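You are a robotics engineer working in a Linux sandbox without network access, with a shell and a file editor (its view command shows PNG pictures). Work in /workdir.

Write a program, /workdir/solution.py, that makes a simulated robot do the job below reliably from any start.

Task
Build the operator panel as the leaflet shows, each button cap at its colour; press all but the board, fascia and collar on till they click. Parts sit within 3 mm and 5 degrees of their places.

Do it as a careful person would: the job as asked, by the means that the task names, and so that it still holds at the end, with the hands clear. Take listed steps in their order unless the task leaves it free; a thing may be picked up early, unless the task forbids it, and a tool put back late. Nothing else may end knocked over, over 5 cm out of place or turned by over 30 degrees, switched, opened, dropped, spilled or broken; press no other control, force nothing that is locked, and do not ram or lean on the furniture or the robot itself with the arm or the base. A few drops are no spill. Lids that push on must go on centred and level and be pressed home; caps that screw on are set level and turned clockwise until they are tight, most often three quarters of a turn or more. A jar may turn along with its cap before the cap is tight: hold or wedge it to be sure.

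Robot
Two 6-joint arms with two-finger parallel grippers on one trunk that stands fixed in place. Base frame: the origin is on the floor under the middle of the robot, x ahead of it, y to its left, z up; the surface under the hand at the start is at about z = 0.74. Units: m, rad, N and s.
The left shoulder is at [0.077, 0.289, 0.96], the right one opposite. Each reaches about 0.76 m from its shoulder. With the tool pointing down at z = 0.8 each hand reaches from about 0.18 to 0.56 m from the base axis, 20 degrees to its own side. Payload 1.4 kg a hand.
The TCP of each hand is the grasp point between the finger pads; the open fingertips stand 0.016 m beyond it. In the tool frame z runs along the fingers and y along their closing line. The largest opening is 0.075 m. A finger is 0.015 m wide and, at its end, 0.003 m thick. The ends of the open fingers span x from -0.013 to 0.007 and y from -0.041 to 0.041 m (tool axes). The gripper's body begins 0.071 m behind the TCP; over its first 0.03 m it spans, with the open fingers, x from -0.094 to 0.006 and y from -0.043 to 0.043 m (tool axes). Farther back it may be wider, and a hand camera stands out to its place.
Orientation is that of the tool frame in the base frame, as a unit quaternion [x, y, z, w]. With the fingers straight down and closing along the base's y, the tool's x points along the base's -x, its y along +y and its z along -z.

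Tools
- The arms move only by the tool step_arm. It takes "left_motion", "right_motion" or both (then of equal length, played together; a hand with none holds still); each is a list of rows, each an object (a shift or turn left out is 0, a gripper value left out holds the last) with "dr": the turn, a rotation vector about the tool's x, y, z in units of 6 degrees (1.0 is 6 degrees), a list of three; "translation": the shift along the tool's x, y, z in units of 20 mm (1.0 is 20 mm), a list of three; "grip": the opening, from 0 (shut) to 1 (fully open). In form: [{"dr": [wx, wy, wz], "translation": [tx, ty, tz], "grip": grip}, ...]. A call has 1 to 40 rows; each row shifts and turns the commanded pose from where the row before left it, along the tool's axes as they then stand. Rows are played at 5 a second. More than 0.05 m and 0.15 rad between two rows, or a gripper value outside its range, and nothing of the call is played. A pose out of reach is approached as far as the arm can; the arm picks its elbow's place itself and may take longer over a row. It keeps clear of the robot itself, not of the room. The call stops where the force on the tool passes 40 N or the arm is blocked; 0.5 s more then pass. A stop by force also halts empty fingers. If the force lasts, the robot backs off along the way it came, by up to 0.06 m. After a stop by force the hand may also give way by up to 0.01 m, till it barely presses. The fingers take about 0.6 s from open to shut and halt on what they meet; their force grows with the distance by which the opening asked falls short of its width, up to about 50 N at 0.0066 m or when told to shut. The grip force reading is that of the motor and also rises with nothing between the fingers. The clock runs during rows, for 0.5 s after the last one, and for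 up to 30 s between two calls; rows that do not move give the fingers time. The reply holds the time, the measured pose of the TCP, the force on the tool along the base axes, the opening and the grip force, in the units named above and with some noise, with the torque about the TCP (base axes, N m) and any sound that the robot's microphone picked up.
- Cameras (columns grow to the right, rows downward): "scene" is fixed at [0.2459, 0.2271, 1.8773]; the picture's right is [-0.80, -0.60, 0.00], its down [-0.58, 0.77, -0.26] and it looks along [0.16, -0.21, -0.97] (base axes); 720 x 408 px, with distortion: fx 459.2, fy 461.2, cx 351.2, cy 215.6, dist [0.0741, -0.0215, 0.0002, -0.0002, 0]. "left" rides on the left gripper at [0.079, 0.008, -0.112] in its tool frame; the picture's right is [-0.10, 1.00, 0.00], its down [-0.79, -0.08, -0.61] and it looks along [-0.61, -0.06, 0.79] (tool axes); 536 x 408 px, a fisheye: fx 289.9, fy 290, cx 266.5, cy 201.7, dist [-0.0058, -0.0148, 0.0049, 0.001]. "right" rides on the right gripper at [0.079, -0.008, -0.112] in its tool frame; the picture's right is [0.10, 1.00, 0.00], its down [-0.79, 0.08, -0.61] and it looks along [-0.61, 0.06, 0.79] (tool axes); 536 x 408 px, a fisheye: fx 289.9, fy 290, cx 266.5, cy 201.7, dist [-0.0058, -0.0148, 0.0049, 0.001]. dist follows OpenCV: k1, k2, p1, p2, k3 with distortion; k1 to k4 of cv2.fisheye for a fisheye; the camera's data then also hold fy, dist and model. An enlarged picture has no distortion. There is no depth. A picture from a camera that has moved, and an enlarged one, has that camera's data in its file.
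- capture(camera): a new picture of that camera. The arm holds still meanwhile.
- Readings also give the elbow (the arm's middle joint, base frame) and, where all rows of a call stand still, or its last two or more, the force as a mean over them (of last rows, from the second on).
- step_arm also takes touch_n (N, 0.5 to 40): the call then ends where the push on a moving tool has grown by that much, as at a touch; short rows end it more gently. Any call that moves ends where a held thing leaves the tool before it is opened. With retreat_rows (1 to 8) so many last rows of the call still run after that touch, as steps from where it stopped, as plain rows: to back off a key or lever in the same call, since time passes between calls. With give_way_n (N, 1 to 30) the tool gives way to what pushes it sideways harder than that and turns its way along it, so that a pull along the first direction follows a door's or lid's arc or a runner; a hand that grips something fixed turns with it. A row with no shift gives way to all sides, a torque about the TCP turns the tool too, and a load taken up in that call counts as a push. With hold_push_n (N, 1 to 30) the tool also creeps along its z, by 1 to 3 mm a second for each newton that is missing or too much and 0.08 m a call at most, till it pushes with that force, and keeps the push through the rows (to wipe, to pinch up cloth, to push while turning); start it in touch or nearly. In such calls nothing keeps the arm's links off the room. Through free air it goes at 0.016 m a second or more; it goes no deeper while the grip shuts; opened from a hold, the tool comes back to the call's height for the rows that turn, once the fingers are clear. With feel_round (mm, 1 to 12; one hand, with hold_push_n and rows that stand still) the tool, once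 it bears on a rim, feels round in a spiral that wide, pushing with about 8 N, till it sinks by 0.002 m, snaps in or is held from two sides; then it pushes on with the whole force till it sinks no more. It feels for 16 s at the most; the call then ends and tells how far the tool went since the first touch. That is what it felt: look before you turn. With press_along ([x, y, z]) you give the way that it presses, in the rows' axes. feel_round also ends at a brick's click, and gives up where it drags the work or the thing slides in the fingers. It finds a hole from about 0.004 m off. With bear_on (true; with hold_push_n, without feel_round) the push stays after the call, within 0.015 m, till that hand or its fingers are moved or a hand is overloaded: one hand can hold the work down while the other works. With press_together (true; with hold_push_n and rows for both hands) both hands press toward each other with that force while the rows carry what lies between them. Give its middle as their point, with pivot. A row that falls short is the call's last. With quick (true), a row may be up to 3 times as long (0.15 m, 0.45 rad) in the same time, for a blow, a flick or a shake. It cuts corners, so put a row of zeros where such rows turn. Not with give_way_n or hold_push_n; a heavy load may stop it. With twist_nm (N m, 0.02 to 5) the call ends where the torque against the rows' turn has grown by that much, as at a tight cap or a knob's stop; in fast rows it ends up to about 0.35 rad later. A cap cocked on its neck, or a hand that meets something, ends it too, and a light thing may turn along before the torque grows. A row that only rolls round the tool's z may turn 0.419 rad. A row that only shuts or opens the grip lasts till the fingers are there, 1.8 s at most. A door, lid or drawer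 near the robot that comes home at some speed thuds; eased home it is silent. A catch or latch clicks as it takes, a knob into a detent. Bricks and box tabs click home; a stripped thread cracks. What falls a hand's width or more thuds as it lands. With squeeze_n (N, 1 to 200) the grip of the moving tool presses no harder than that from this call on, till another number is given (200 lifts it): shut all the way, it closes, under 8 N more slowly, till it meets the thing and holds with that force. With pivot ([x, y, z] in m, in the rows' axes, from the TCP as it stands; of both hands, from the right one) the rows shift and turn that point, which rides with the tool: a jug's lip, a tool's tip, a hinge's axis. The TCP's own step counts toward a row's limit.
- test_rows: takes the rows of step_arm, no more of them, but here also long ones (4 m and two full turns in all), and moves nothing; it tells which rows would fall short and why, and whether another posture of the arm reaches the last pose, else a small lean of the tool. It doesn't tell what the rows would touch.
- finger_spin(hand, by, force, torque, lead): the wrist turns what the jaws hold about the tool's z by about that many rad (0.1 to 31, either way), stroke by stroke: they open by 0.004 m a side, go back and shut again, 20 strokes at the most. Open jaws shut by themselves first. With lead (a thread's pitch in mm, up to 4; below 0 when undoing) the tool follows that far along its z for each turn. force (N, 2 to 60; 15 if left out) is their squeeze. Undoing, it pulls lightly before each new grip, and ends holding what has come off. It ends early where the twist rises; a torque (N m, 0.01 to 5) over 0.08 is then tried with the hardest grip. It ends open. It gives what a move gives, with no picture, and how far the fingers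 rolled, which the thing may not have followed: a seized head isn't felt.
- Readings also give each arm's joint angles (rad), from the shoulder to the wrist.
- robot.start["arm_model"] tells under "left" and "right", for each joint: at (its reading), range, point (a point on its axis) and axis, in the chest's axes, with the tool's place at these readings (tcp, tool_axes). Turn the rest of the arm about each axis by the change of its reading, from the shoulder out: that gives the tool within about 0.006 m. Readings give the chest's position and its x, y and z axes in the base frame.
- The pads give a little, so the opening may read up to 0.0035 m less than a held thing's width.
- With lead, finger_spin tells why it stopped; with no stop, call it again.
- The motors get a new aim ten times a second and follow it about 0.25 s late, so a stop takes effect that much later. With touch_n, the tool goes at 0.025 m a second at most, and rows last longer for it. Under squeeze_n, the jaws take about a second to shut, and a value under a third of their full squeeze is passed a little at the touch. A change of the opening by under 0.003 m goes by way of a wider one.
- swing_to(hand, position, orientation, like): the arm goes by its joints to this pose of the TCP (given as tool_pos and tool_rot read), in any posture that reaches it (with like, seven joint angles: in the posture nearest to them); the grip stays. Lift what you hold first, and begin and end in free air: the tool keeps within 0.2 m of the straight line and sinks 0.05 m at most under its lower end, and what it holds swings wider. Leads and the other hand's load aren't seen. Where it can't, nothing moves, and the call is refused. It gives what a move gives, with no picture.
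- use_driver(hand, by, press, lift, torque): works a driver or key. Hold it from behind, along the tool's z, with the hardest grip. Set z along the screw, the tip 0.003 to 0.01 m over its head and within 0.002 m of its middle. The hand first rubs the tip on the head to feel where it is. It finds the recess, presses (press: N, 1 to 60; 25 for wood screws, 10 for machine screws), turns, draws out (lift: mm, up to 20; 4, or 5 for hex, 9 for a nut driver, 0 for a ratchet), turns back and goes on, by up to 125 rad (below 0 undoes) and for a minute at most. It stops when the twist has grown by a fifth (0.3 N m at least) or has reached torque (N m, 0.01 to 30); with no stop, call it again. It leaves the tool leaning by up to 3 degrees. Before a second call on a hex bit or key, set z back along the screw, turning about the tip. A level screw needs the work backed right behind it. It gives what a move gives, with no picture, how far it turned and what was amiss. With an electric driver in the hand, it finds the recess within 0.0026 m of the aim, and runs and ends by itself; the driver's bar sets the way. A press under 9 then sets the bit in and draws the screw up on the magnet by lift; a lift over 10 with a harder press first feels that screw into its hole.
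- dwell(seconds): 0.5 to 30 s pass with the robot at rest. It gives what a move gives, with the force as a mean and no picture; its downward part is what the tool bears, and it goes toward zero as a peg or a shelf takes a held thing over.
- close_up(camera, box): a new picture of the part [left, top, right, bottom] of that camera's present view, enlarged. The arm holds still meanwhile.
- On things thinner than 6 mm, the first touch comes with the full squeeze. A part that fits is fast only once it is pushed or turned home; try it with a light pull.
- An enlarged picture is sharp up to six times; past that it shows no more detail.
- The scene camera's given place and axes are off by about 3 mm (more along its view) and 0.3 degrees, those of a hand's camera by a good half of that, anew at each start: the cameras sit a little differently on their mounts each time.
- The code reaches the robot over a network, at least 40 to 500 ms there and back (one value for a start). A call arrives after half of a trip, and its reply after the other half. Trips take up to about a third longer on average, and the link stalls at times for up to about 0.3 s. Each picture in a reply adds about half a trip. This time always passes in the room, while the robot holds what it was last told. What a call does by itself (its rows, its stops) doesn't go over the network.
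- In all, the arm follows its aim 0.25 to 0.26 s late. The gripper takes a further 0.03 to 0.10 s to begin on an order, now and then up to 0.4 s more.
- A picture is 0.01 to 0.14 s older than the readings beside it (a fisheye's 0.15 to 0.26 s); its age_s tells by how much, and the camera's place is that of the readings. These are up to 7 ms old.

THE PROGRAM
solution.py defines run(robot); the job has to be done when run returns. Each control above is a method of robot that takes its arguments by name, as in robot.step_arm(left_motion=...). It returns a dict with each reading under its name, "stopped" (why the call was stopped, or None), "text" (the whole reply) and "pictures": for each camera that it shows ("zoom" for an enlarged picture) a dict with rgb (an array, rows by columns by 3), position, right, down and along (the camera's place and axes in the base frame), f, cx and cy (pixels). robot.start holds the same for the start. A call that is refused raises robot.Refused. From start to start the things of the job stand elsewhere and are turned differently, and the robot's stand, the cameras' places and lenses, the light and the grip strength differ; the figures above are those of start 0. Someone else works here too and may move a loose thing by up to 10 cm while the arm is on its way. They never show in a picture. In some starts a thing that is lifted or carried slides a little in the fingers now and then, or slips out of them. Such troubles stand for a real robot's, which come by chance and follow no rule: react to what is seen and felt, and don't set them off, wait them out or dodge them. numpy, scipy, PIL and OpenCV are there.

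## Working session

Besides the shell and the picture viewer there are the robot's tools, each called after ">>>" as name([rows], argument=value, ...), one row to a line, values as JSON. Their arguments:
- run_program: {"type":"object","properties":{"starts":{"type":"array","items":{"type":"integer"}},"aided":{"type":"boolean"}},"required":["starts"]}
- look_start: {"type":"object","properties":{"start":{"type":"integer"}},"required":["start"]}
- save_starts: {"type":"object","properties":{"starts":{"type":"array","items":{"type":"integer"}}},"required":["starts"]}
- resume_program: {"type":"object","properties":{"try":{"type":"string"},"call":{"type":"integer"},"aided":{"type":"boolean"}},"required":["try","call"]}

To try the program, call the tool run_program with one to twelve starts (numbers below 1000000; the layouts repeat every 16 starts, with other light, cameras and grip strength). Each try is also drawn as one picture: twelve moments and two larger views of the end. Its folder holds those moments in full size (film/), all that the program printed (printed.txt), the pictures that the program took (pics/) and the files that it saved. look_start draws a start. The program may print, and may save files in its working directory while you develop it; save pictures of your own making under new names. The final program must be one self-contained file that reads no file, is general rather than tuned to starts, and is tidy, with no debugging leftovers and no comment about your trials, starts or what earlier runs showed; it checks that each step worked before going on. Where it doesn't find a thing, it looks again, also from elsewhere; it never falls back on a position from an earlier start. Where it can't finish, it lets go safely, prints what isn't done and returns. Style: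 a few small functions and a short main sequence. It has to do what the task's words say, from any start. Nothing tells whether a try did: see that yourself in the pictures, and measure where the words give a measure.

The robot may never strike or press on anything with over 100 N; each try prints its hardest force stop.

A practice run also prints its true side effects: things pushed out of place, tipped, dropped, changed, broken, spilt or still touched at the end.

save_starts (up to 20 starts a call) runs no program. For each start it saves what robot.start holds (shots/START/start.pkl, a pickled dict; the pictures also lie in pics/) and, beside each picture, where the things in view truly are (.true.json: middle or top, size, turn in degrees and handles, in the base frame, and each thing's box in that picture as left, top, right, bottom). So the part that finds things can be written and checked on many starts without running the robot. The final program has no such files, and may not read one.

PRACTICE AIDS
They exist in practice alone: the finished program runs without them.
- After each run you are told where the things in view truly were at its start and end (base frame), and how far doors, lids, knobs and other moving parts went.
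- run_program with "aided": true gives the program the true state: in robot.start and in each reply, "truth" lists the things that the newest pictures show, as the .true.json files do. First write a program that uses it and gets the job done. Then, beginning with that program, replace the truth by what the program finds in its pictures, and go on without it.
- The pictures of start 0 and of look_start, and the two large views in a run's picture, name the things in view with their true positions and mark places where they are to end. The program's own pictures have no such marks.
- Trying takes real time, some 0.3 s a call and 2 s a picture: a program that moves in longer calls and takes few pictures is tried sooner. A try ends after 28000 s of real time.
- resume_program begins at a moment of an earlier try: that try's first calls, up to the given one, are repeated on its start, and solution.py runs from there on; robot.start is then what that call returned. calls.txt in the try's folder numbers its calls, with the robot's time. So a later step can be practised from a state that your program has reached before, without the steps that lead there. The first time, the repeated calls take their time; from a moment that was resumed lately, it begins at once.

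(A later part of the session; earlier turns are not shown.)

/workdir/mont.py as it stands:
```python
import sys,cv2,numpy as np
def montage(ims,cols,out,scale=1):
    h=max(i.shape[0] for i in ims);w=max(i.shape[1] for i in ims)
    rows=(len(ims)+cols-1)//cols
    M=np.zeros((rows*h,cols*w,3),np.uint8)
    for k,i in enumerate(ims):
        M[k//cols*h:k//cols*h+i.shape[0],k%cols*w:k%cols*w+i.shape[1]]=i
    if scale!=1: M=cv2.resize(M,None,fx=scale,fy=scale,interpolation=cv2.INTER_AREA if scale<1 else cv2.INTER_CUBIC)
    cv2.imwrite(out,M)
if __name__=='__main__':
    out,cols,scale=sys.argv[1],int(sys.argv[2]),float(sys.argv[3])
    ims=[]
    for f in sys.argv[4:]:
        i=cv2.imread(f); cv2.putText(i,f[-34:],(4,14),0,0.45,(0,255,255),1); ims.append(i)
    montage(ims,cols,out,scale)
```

View /workdir/v/a.png

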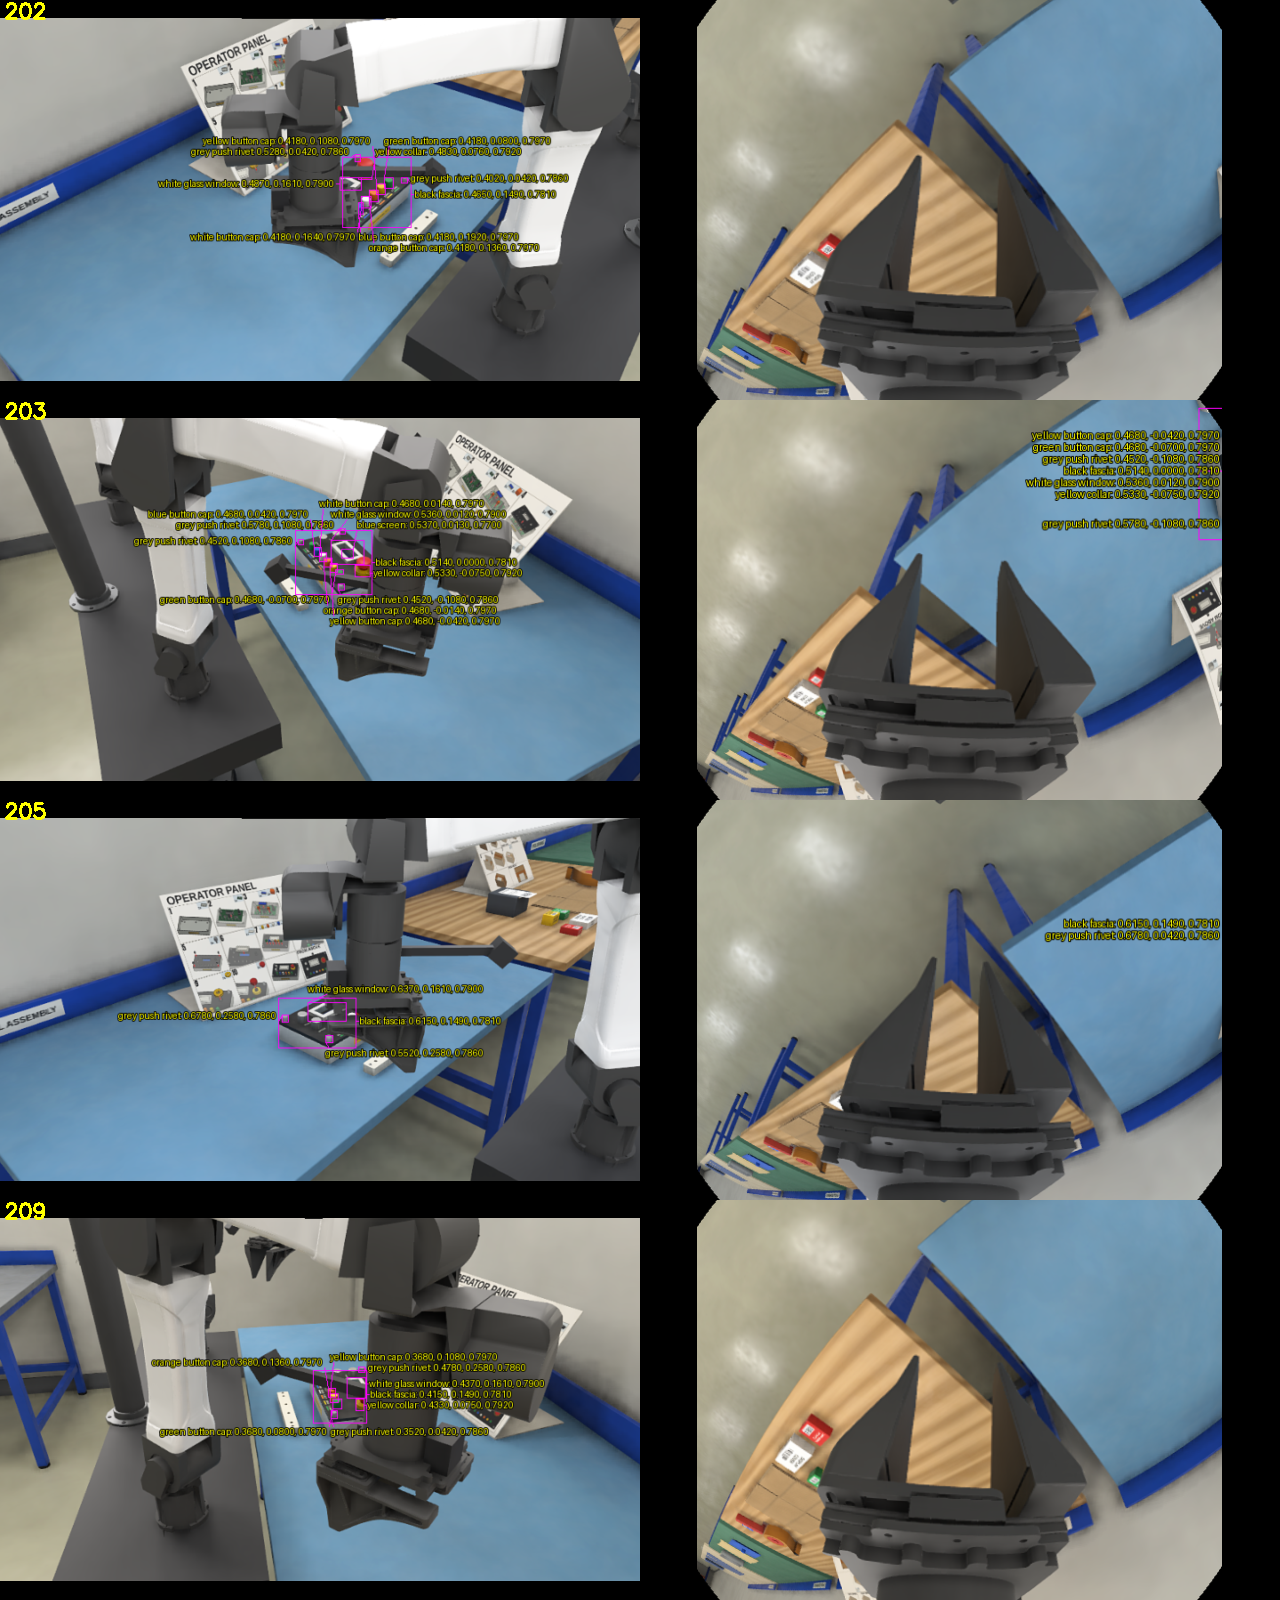

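```bash
cd /workdir && python - <<'E'
import cv2,glob,numpy as np
from mont import montage
fs=sorted(glob.glob('runs/042_start210/pics/*_zoom.png'),key=lambda f:int(f.split('/')[-1].split('_')[0]))
A=[]
for f in fs:
    n=int(f.split('/')[-1].split('_')[0])
    if 128<n<260:
        z=cv2.imread(f);cv2.putText(z,str(n),(4,40),0,1.5,(0,255,255),3);A.append(z)
print(len(A));montage(A[:40],8,'v/b.png',.34)
E
```

```text
22
```

View /workdir/v/b.png

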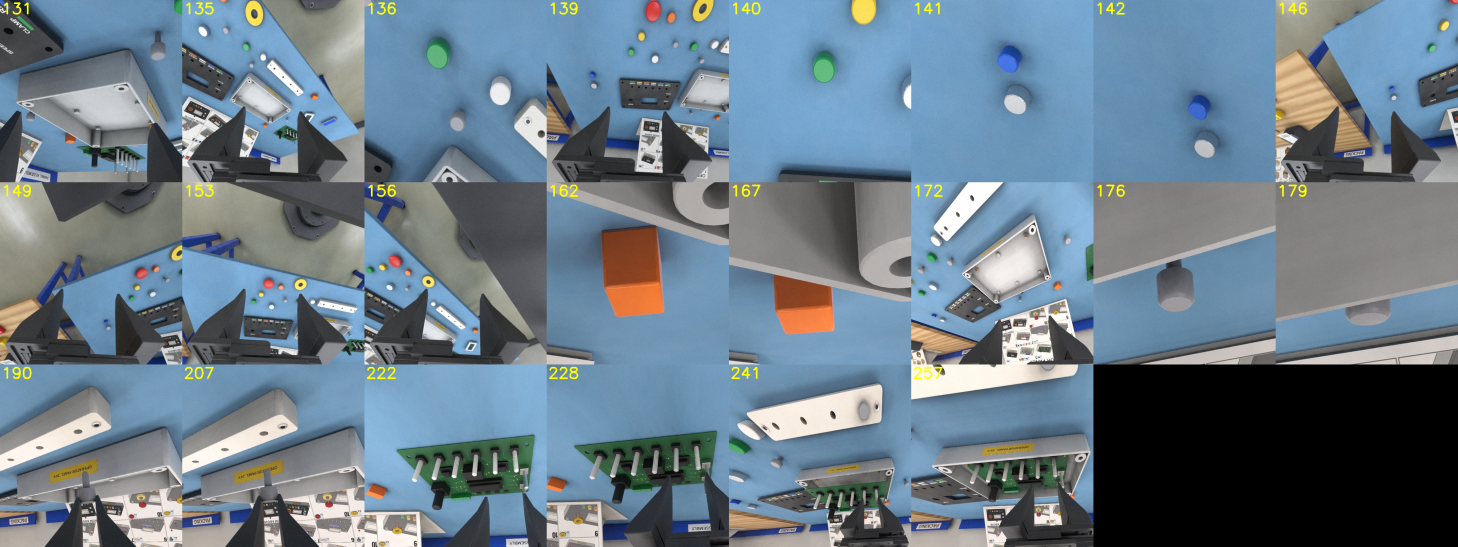

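>>> run_program(starts=[212,213,214,215])

```text
start 212: the program ran to its end; ended at 1221 s after 674 calls; force stops 0; side effects: none; picture: runs/043_start212/film.png
truly, at the start (base frame, m): green circuit board middle [0.47, 0.375, 0.767], turned -90.0 degrees; black fascia middle [0.488, -0.203, 0.747], turned -94.0 degrees; yellow collar middle [0.258, -0.283, 0.744], turned 17.0 degrees; orange relay middle [0.255, 0.406, 0.749], turned 163.0 degrees; orange relay middle [0.574, 0.392, 0.749], turned 119.0 degrees; blue screen middle [0.32, 0.468, 0.747], turned 49.0 degrees; grey push rivet middle [0.22, 0.341, 0.753], turned 147.0 degrees; grey push rivet middle [0.283, 0.205, 0.753], turned -176.0 degrees; grey push rivet middle [0.37, 0.271, 0.753], turned -28.0 degrees; grey push rivet middle [0.291, 0.117, 0.753], turned 32.0 degrees; white glass window middle [0.286, 0.3, 0.747], turned -68.0 degrees; green button cap middle [0.365, -0.095, 0.748], turned -112.0 degrees; blue button cap middle [0.282, -0.382, 0.748], turned 15.0 degrees; white button cap middle [0.284, -0.017, 0.748], turned -47.0 degrees; orange button cap middle [0.37, -0.139, 0.748], turned -69.0 degrees; yellow button cap middle [0.333, -0.186, 0.748], turned 163.0 degrees
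truly, at the end (base frame, m): green circuit board middle [0.415, 0.099, 0.779], turned -90.0 degrees; black fascia middle [0.415, 0.099, 0.781], turned -90.0 degrees; yellow collar middle [0.432, 0.025, 0.792], turned 0.0 degrees; orange relay middle [0.396, 0.147, 0.768], turned 90.0 degrees; blue screen middle [0.437, 0.111, 0.77], turned -90.0 degrees; grey push rivet middle [0.352, 0.208, 0.786], turned 120.0 degrees; grey push rivet middle [0.352, -0.008, 0.786], turned 158.0 degrees; grey push rivet middle [0.478, 0.208, 0.786], turned -45.0 degrees; grey push rivet middle [0.478, -0.008, 0.786], turned 10.0 degrees; white glass window middle [0.437, 0.111, 0.79], turned -90.0 degrees; green button cap middle [0.368, 0.029, 0.797], turned -93.0 degrees; white button cap middle [0.368, 0.113, 0.797], turned -34.0 degrees; orange button cap middle [0.368, 0.085, 0.797], turned -40.0 degrees; yellow button cap middle [0.368, 0.057, 0.797], turned -178.0 degrees; green button cap middle [0.368, 0.169, 0.797], turned 106.0 degrees; silver knob middle [0.447, 0.184, 0.798], turned -42.0 degrees
The panel is built.

start 213: the program ran to its end; ended at 1289 s after 841 calls; force stops 0; side effects: none; picture: runs/043_start213/film.png
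truly, at the start (base frame, m): green circuit board middle [0.637, 0.398, 0.767], turned 44.0 degrees; black fascia middle [0.647, -0.313, 0.747], turned 11.0 degrees; yellow collar middle [0.338, -0.382, 0.744], turned -8.0 degrees; orange relay middle [0.658, 0.135, 0.749], turned -15.0 degrees; orange relay middle [0.313, 0.108, 0.749], turned -95.0 degrees; blue screen middle [0.364, 0.371, 0.747], turned 119.0 degrees; grey push rivet middle [0.569, 0.196, 0.753], turned -159.0 degrees; grey push rivet middle [0.531, 0.248, 0.753], turned -180.0 degrees; grey push rivet middle [0.565, -0.142, 0.753], turned -55.0 degrees; grey push rivet middle [0.4, -0.056, 0.753], turned 162.0 degrees; white glass window middle [0.414, 0.239, 0.747], turned -81.0 degrees; green button cap middle [0.325, -0.293, 0.748], turned 142.0 degrees; blue button cap middle [0.486, -0.307, 0.748], turned 46.0 degrees; white button cap middle [0.343, -0.084, 0.748], turned -41.0 degrees; orange button cap middle [0.446, -0.175, 0.748], turned 52.0 degrees; yellow button cap middle [0.433, -0.304, 0.748], turned -142.0 degrees
truly, at the end (base frame, m): green circuit board middle [0.515, 0.05, 0.779], turned -90.0 degrees; black fascia middle [0.515, 0.049, 0.781], turned -90.0 degrees; yellow collar middle [0.533, -0.025, 0.792], turned 42.0 degrees; orange relay middle [0.497, 0.006, 0.768], turned -90.0 degrees; orange relay middle [0.496, 0.098, 0.768], turned -90.0 degrees; blue screen middle [0.537, 0.062, 0.77], turned 90.0 degrees; grey push rivet middle [0.578, 0.158, 0.786], turned -162.0 degrees; grey push rivet middle [0.452, 0.158, 0.786], turned 163.0 degrees; grey push rivet middle [0.578, -0.058, 0.786], turned -40.0 degrees; grey push rivet middle [0.452, -0.058,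 0.786], turned 163.0 degrees; white glass window middle [0.537, 0.061, 0.79], turned -90.0 degrees; green button cap middle [0.469, -0.02, 0.797], turned 173.0 degrees; blue button cap middle [0.468, 0.092, 0.797], turned 103.0 degrees; white button cap middle [0.468, 0.064, 0.797], turned -27.0 degrees; orange button cap middle [0.468, 0.036, 0.797], turned 100.0 degrees; yellow button cap middle [0.468, 0.008, 0.797], turned -95.0 degrees
the relay is not where it was; looking again
The panel is built.

start 214: the program ran to its end; ended at 1371 s after 886 calls; force stops 0; side effects: none; picture: runs/043_start214/film.png
truly, at the start (base frame, m): green circuit board middle [0.659, 0.342, 0.767], turned -178.0 degrees; black fascia middle [0.643, -0.315, 0.747], turned -100.0 degrees; yellow collar middle [0.359, -0.383, 0.744], turned 103.0 degrees; orange relay middle [0.378, 0.229, 0.749], turned 98.0 degrees; orange relay middle [0.46, 0.022, 0.749], turned -121.0 degrees; blue screen middle [0.473, 0.379, 0.747], turned 47.0 degrees; grey push rivet middle [0.519, 0.145, 0.753], turned 42.0 degrees; grey push rivet middle [0.574, 0.201, 0.753], turned -3.0 degrees; grey push rivet middle [0.44, 0.222, 0.753], turned 69.0 degrees; grey push rivet middle [0.714, 0.023, 0.753], turned 127.0 degrees; white glass window middle [0.443, 0.167, 0.747], turned 175.0 degrees; green button cap middle [0.442, -0.209, 0.748], turned -177.0 degrees; blue button cap middle [0.518, -0.359, 0.748], turned 163.0 degrees; white button cap middle [0.518, -0.18, 0.748], turned 132.0 degrees; orange button cap middle [0.517, -0.269, 0.748], turned 30.0 degrees; yellow button cap middle [0.461, -0.414, 0.748], turned -8.0 degrees
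truly, at the end (base frame, m): green circuit board middle [0.565, 0.0, 0.779], turned -90.0 degrees; black fascia middle [0.565, 0.0, 0.781], turned -90.0 degrees; yellow collar middle [0.583, -0.075, 0.792], turned 136.0 degrees; orange relay middle [0.546, 0.048, 0.768], turned 90.0 degrees; blue screen middle [0.587, 0.012, 0.77], turned -90.0 degrees; grey push rivet middle [0.629, 0.107, 0.786], turned 43.0 degrees; grey push rivet middle [0.502, -0.108, 0.786], turned -40.0 degrees; grey push rivet middle [0.503, 0.108, 0.786], turned 45.0 degrees; grey push rivet middle [0.628, -0.109, 0.786], turned 71.0 degrees; white glass window middle [0.588, 0.012, 0.79], turned 89.0 degrees; green button cap middle [0.518, -0.07, 0.797], turned -158.0 degrees; blue button cap middle [0.519, 0.042, 0.797], turned -147.0 degrees; white button cap middle [0.518, 0.014, 0.797], turned 174.0 degrees; orange button cap middle [0.518, -0.014, 0.797], turned 62.0 degrees; yellow button cap middle [0.518, -0.042, 0.797], turned 56.0 degrees; green button cap middle [0.519, 0.07, 0.797], turned 90.0 degrees
The panel is built.

start 215: the program ran to its end; ended at 1554 s after 984 calls; force stops 0; side effects: none; picture: runs/043_start215/film.png
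truly, at the start (base frame, m): green circuit board middle [0.592, 0.387, 0.767], turned 98.0 degrees; black fascia middle [0.651, -0.253, 0.747], turned -70.0 degrees; yellow collar middle [0.378, -0.435, 0.744], turned -61.0 degrees; orange relay middle [0.388, 0.2, 0.749], turned -155.0 degrees; orange relay middle [0.413, 0.106, 0.749], turned -148.0 degrees; blue screen middle [0.66, 0.134, 0.747], turned -99.0 degrees; grey push rivet middle [0.408, 0.398, 0.753], turned -38.0 degrees; grey push rivet middle [0.378, -0.203, 0.753], turned -159.0 degrees; grey push rivet middle [0.472, 0.214, 0.753], turned -121.0 degrees; grey push rivet middle [0.4, -0.263, 0.753], turned 159.0 degrees; white glass window middle [0.393, 0.257, 0.747], turned 175.0 degrees; green button cap middle [0.417, -0.365, 0.748], turned 60.0 degrees; blue button cap middle [0.349, -0.306, 0.748], turned -175.0 degrees; white button cap middle [0.384, -0.082, 0.748], turned -29.0 degrees; orange button cap middle [0.365, -0.162, 0.748], turned -1.0 degrees; yellow button cap middle [0.413, -0.227, 0.748], turned -86.0 degrees
truly, at the end (base frame, m): green circuit board middle [0.516, 0.05, 0.779], turned -90.0 degrees; black fascia middle [0.515, 0.05, 0.781], turned -90.0 degrees; yellow collar middle [0.534, -0.025, 0.792], turned -1.0 degrees; orange relay middle [0.497, 0.098, 0.767], turned -90.0 degrees; orange relay middle [0.497, 0.006, 0.768], turned -91.0 degrees; blue screen middle [0.538, 0.062, 0.77], turned -90.0 degrees; grey push rivet middle [0.452, 0.158, 0.786], turned -61.0 degrees; grey push rivet middle [0.578, -0.058, 0.786], turned -150.0 degrees; grey push rivet middle [0.578, 0.158, 0.786], turned -132.0 degrees; grey push rivet middle [0.452, -0.058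, 0.786], turned 179.0 degrees; white glass window middle [0.537, 0.062, 0.79], turned 90.0 degrees; green button cap middle [0.469, -0.02, 0.797], turned 102.0 degrees; blue button cap middle [0.469, 0.092, 0.797], turned -117.0 degrees; white button cap middle [0.469, 0.064, 0.797], turned -18.0 degrees; orange button cap middle [0.469, 0.036, 0.797], turned 6.0 degrees; yellow button cap middle [0.469, 0.008, 0.797], turned -40.0 degrees
The panel is built.
```

```bash
cd /workdir && python - <<'E'
import cv2,glob,numpy as np
from mont import montage
A=[]
for s in range(212,216):
    im=cv2.imread(sorted(glob.glob(f'runs/043_start{s}/film/*'))[-1]);im=cv2.resize(im,None,fx=1.25,fy=1.25,interpolation=cv2.INTER_CUBIC);cv2.putText(im,str(s),(4,18),0,.7,(0,255,255),2);A.append(im)
top=np.vstack([np.hstack(A[:2]),np.hstack(A[2:])])
fs=sorted(glob.glob('runs/043_start212/pics/*_zoom.png'),key=lambda f:int(f.split('/')[-1].split('_')[0]))[-13:]
Z=[]
for f in fs[:3]+fs[5:6]+fs[8:9]:
    z=cv2.resize(cv2.imread(f),(320,320));cv2.putText(z,'212 call '+f.split('/')[-1][:3],(4,18),0,.6,(0,255,255),2);Z.append(z)
cv2.imwrite('v/a.png',np.vstack([top,np.hstack(Z)]))
E
md5sum solution.py runs/043_start212/solution.py
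```

```text
1d63bf2b4afba69d44a73cb61e9acc39  solution.py
1d63bf2b4afba69d44a73cb61e9acc39  runs/043_start212/solution.py
```

View /workdir/v/a.png

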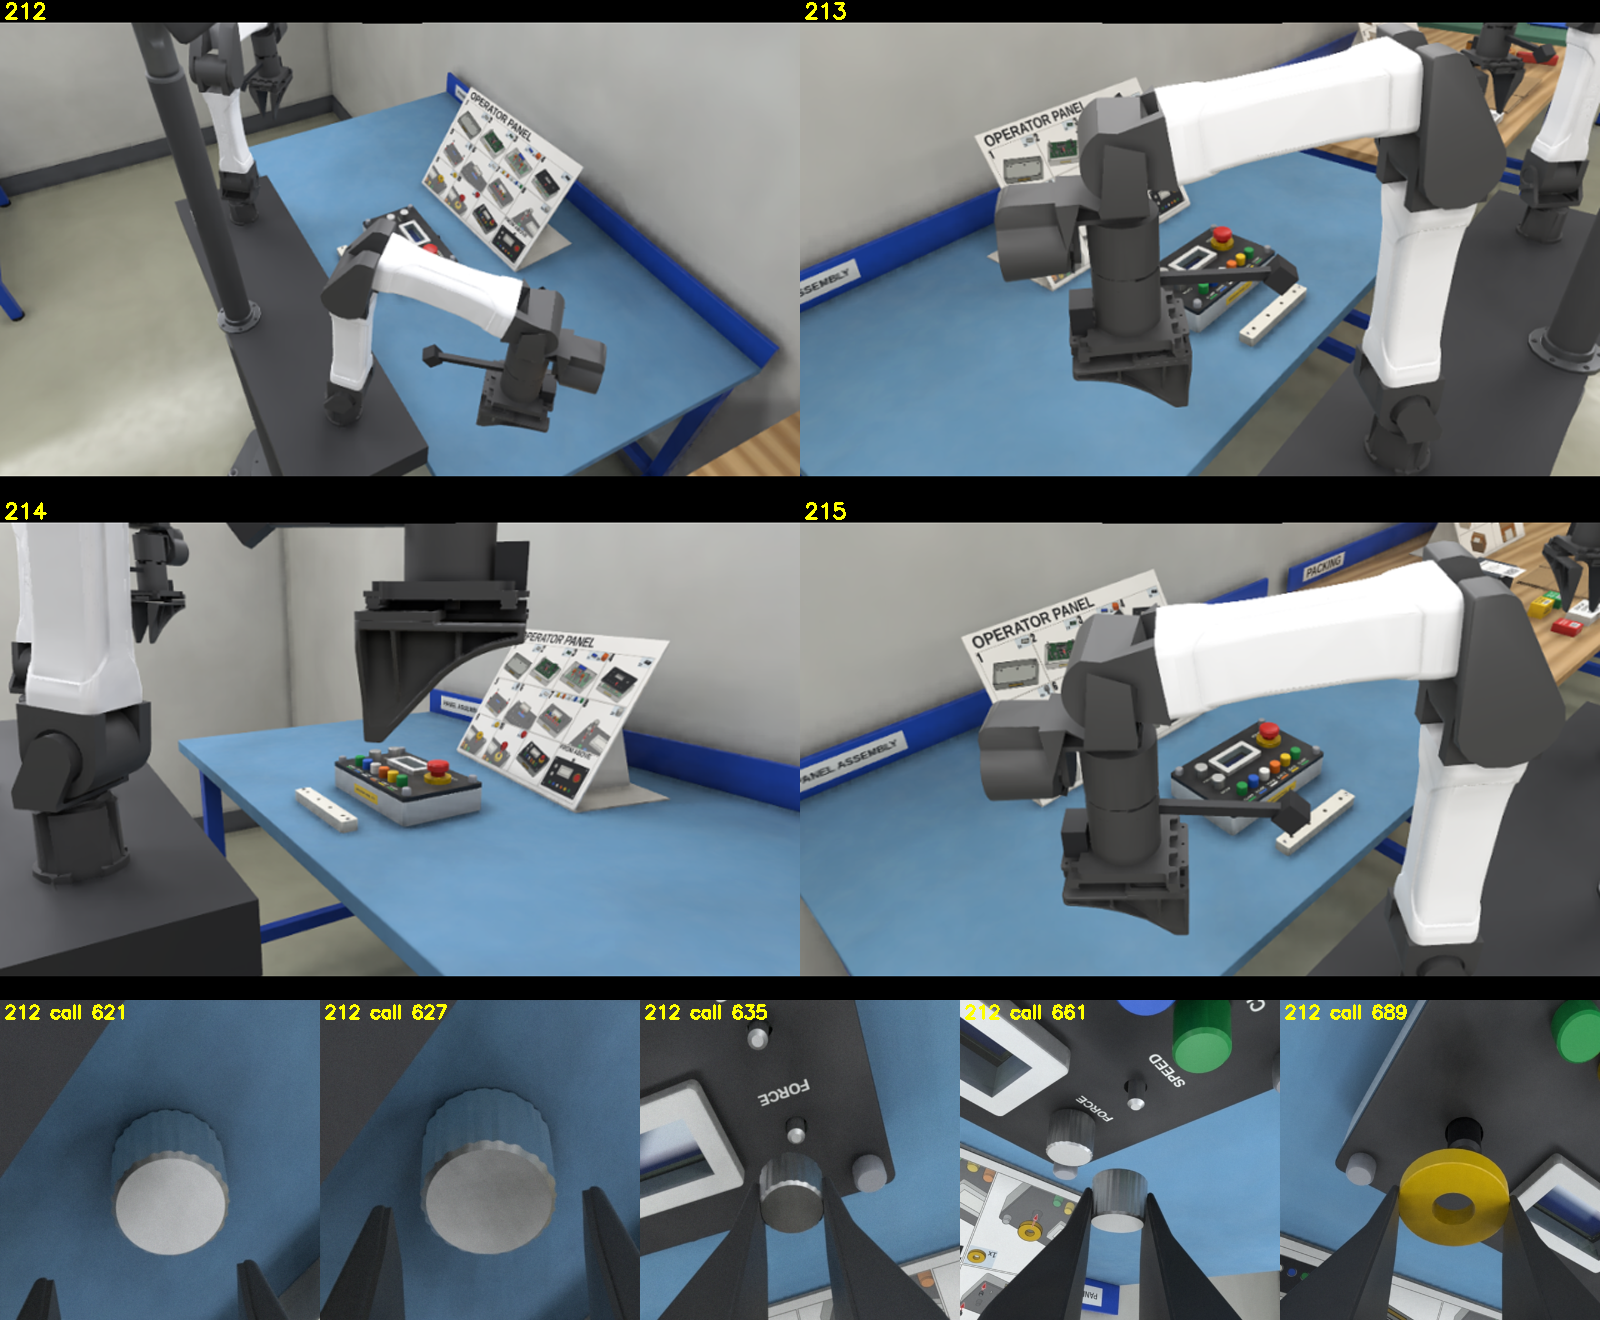

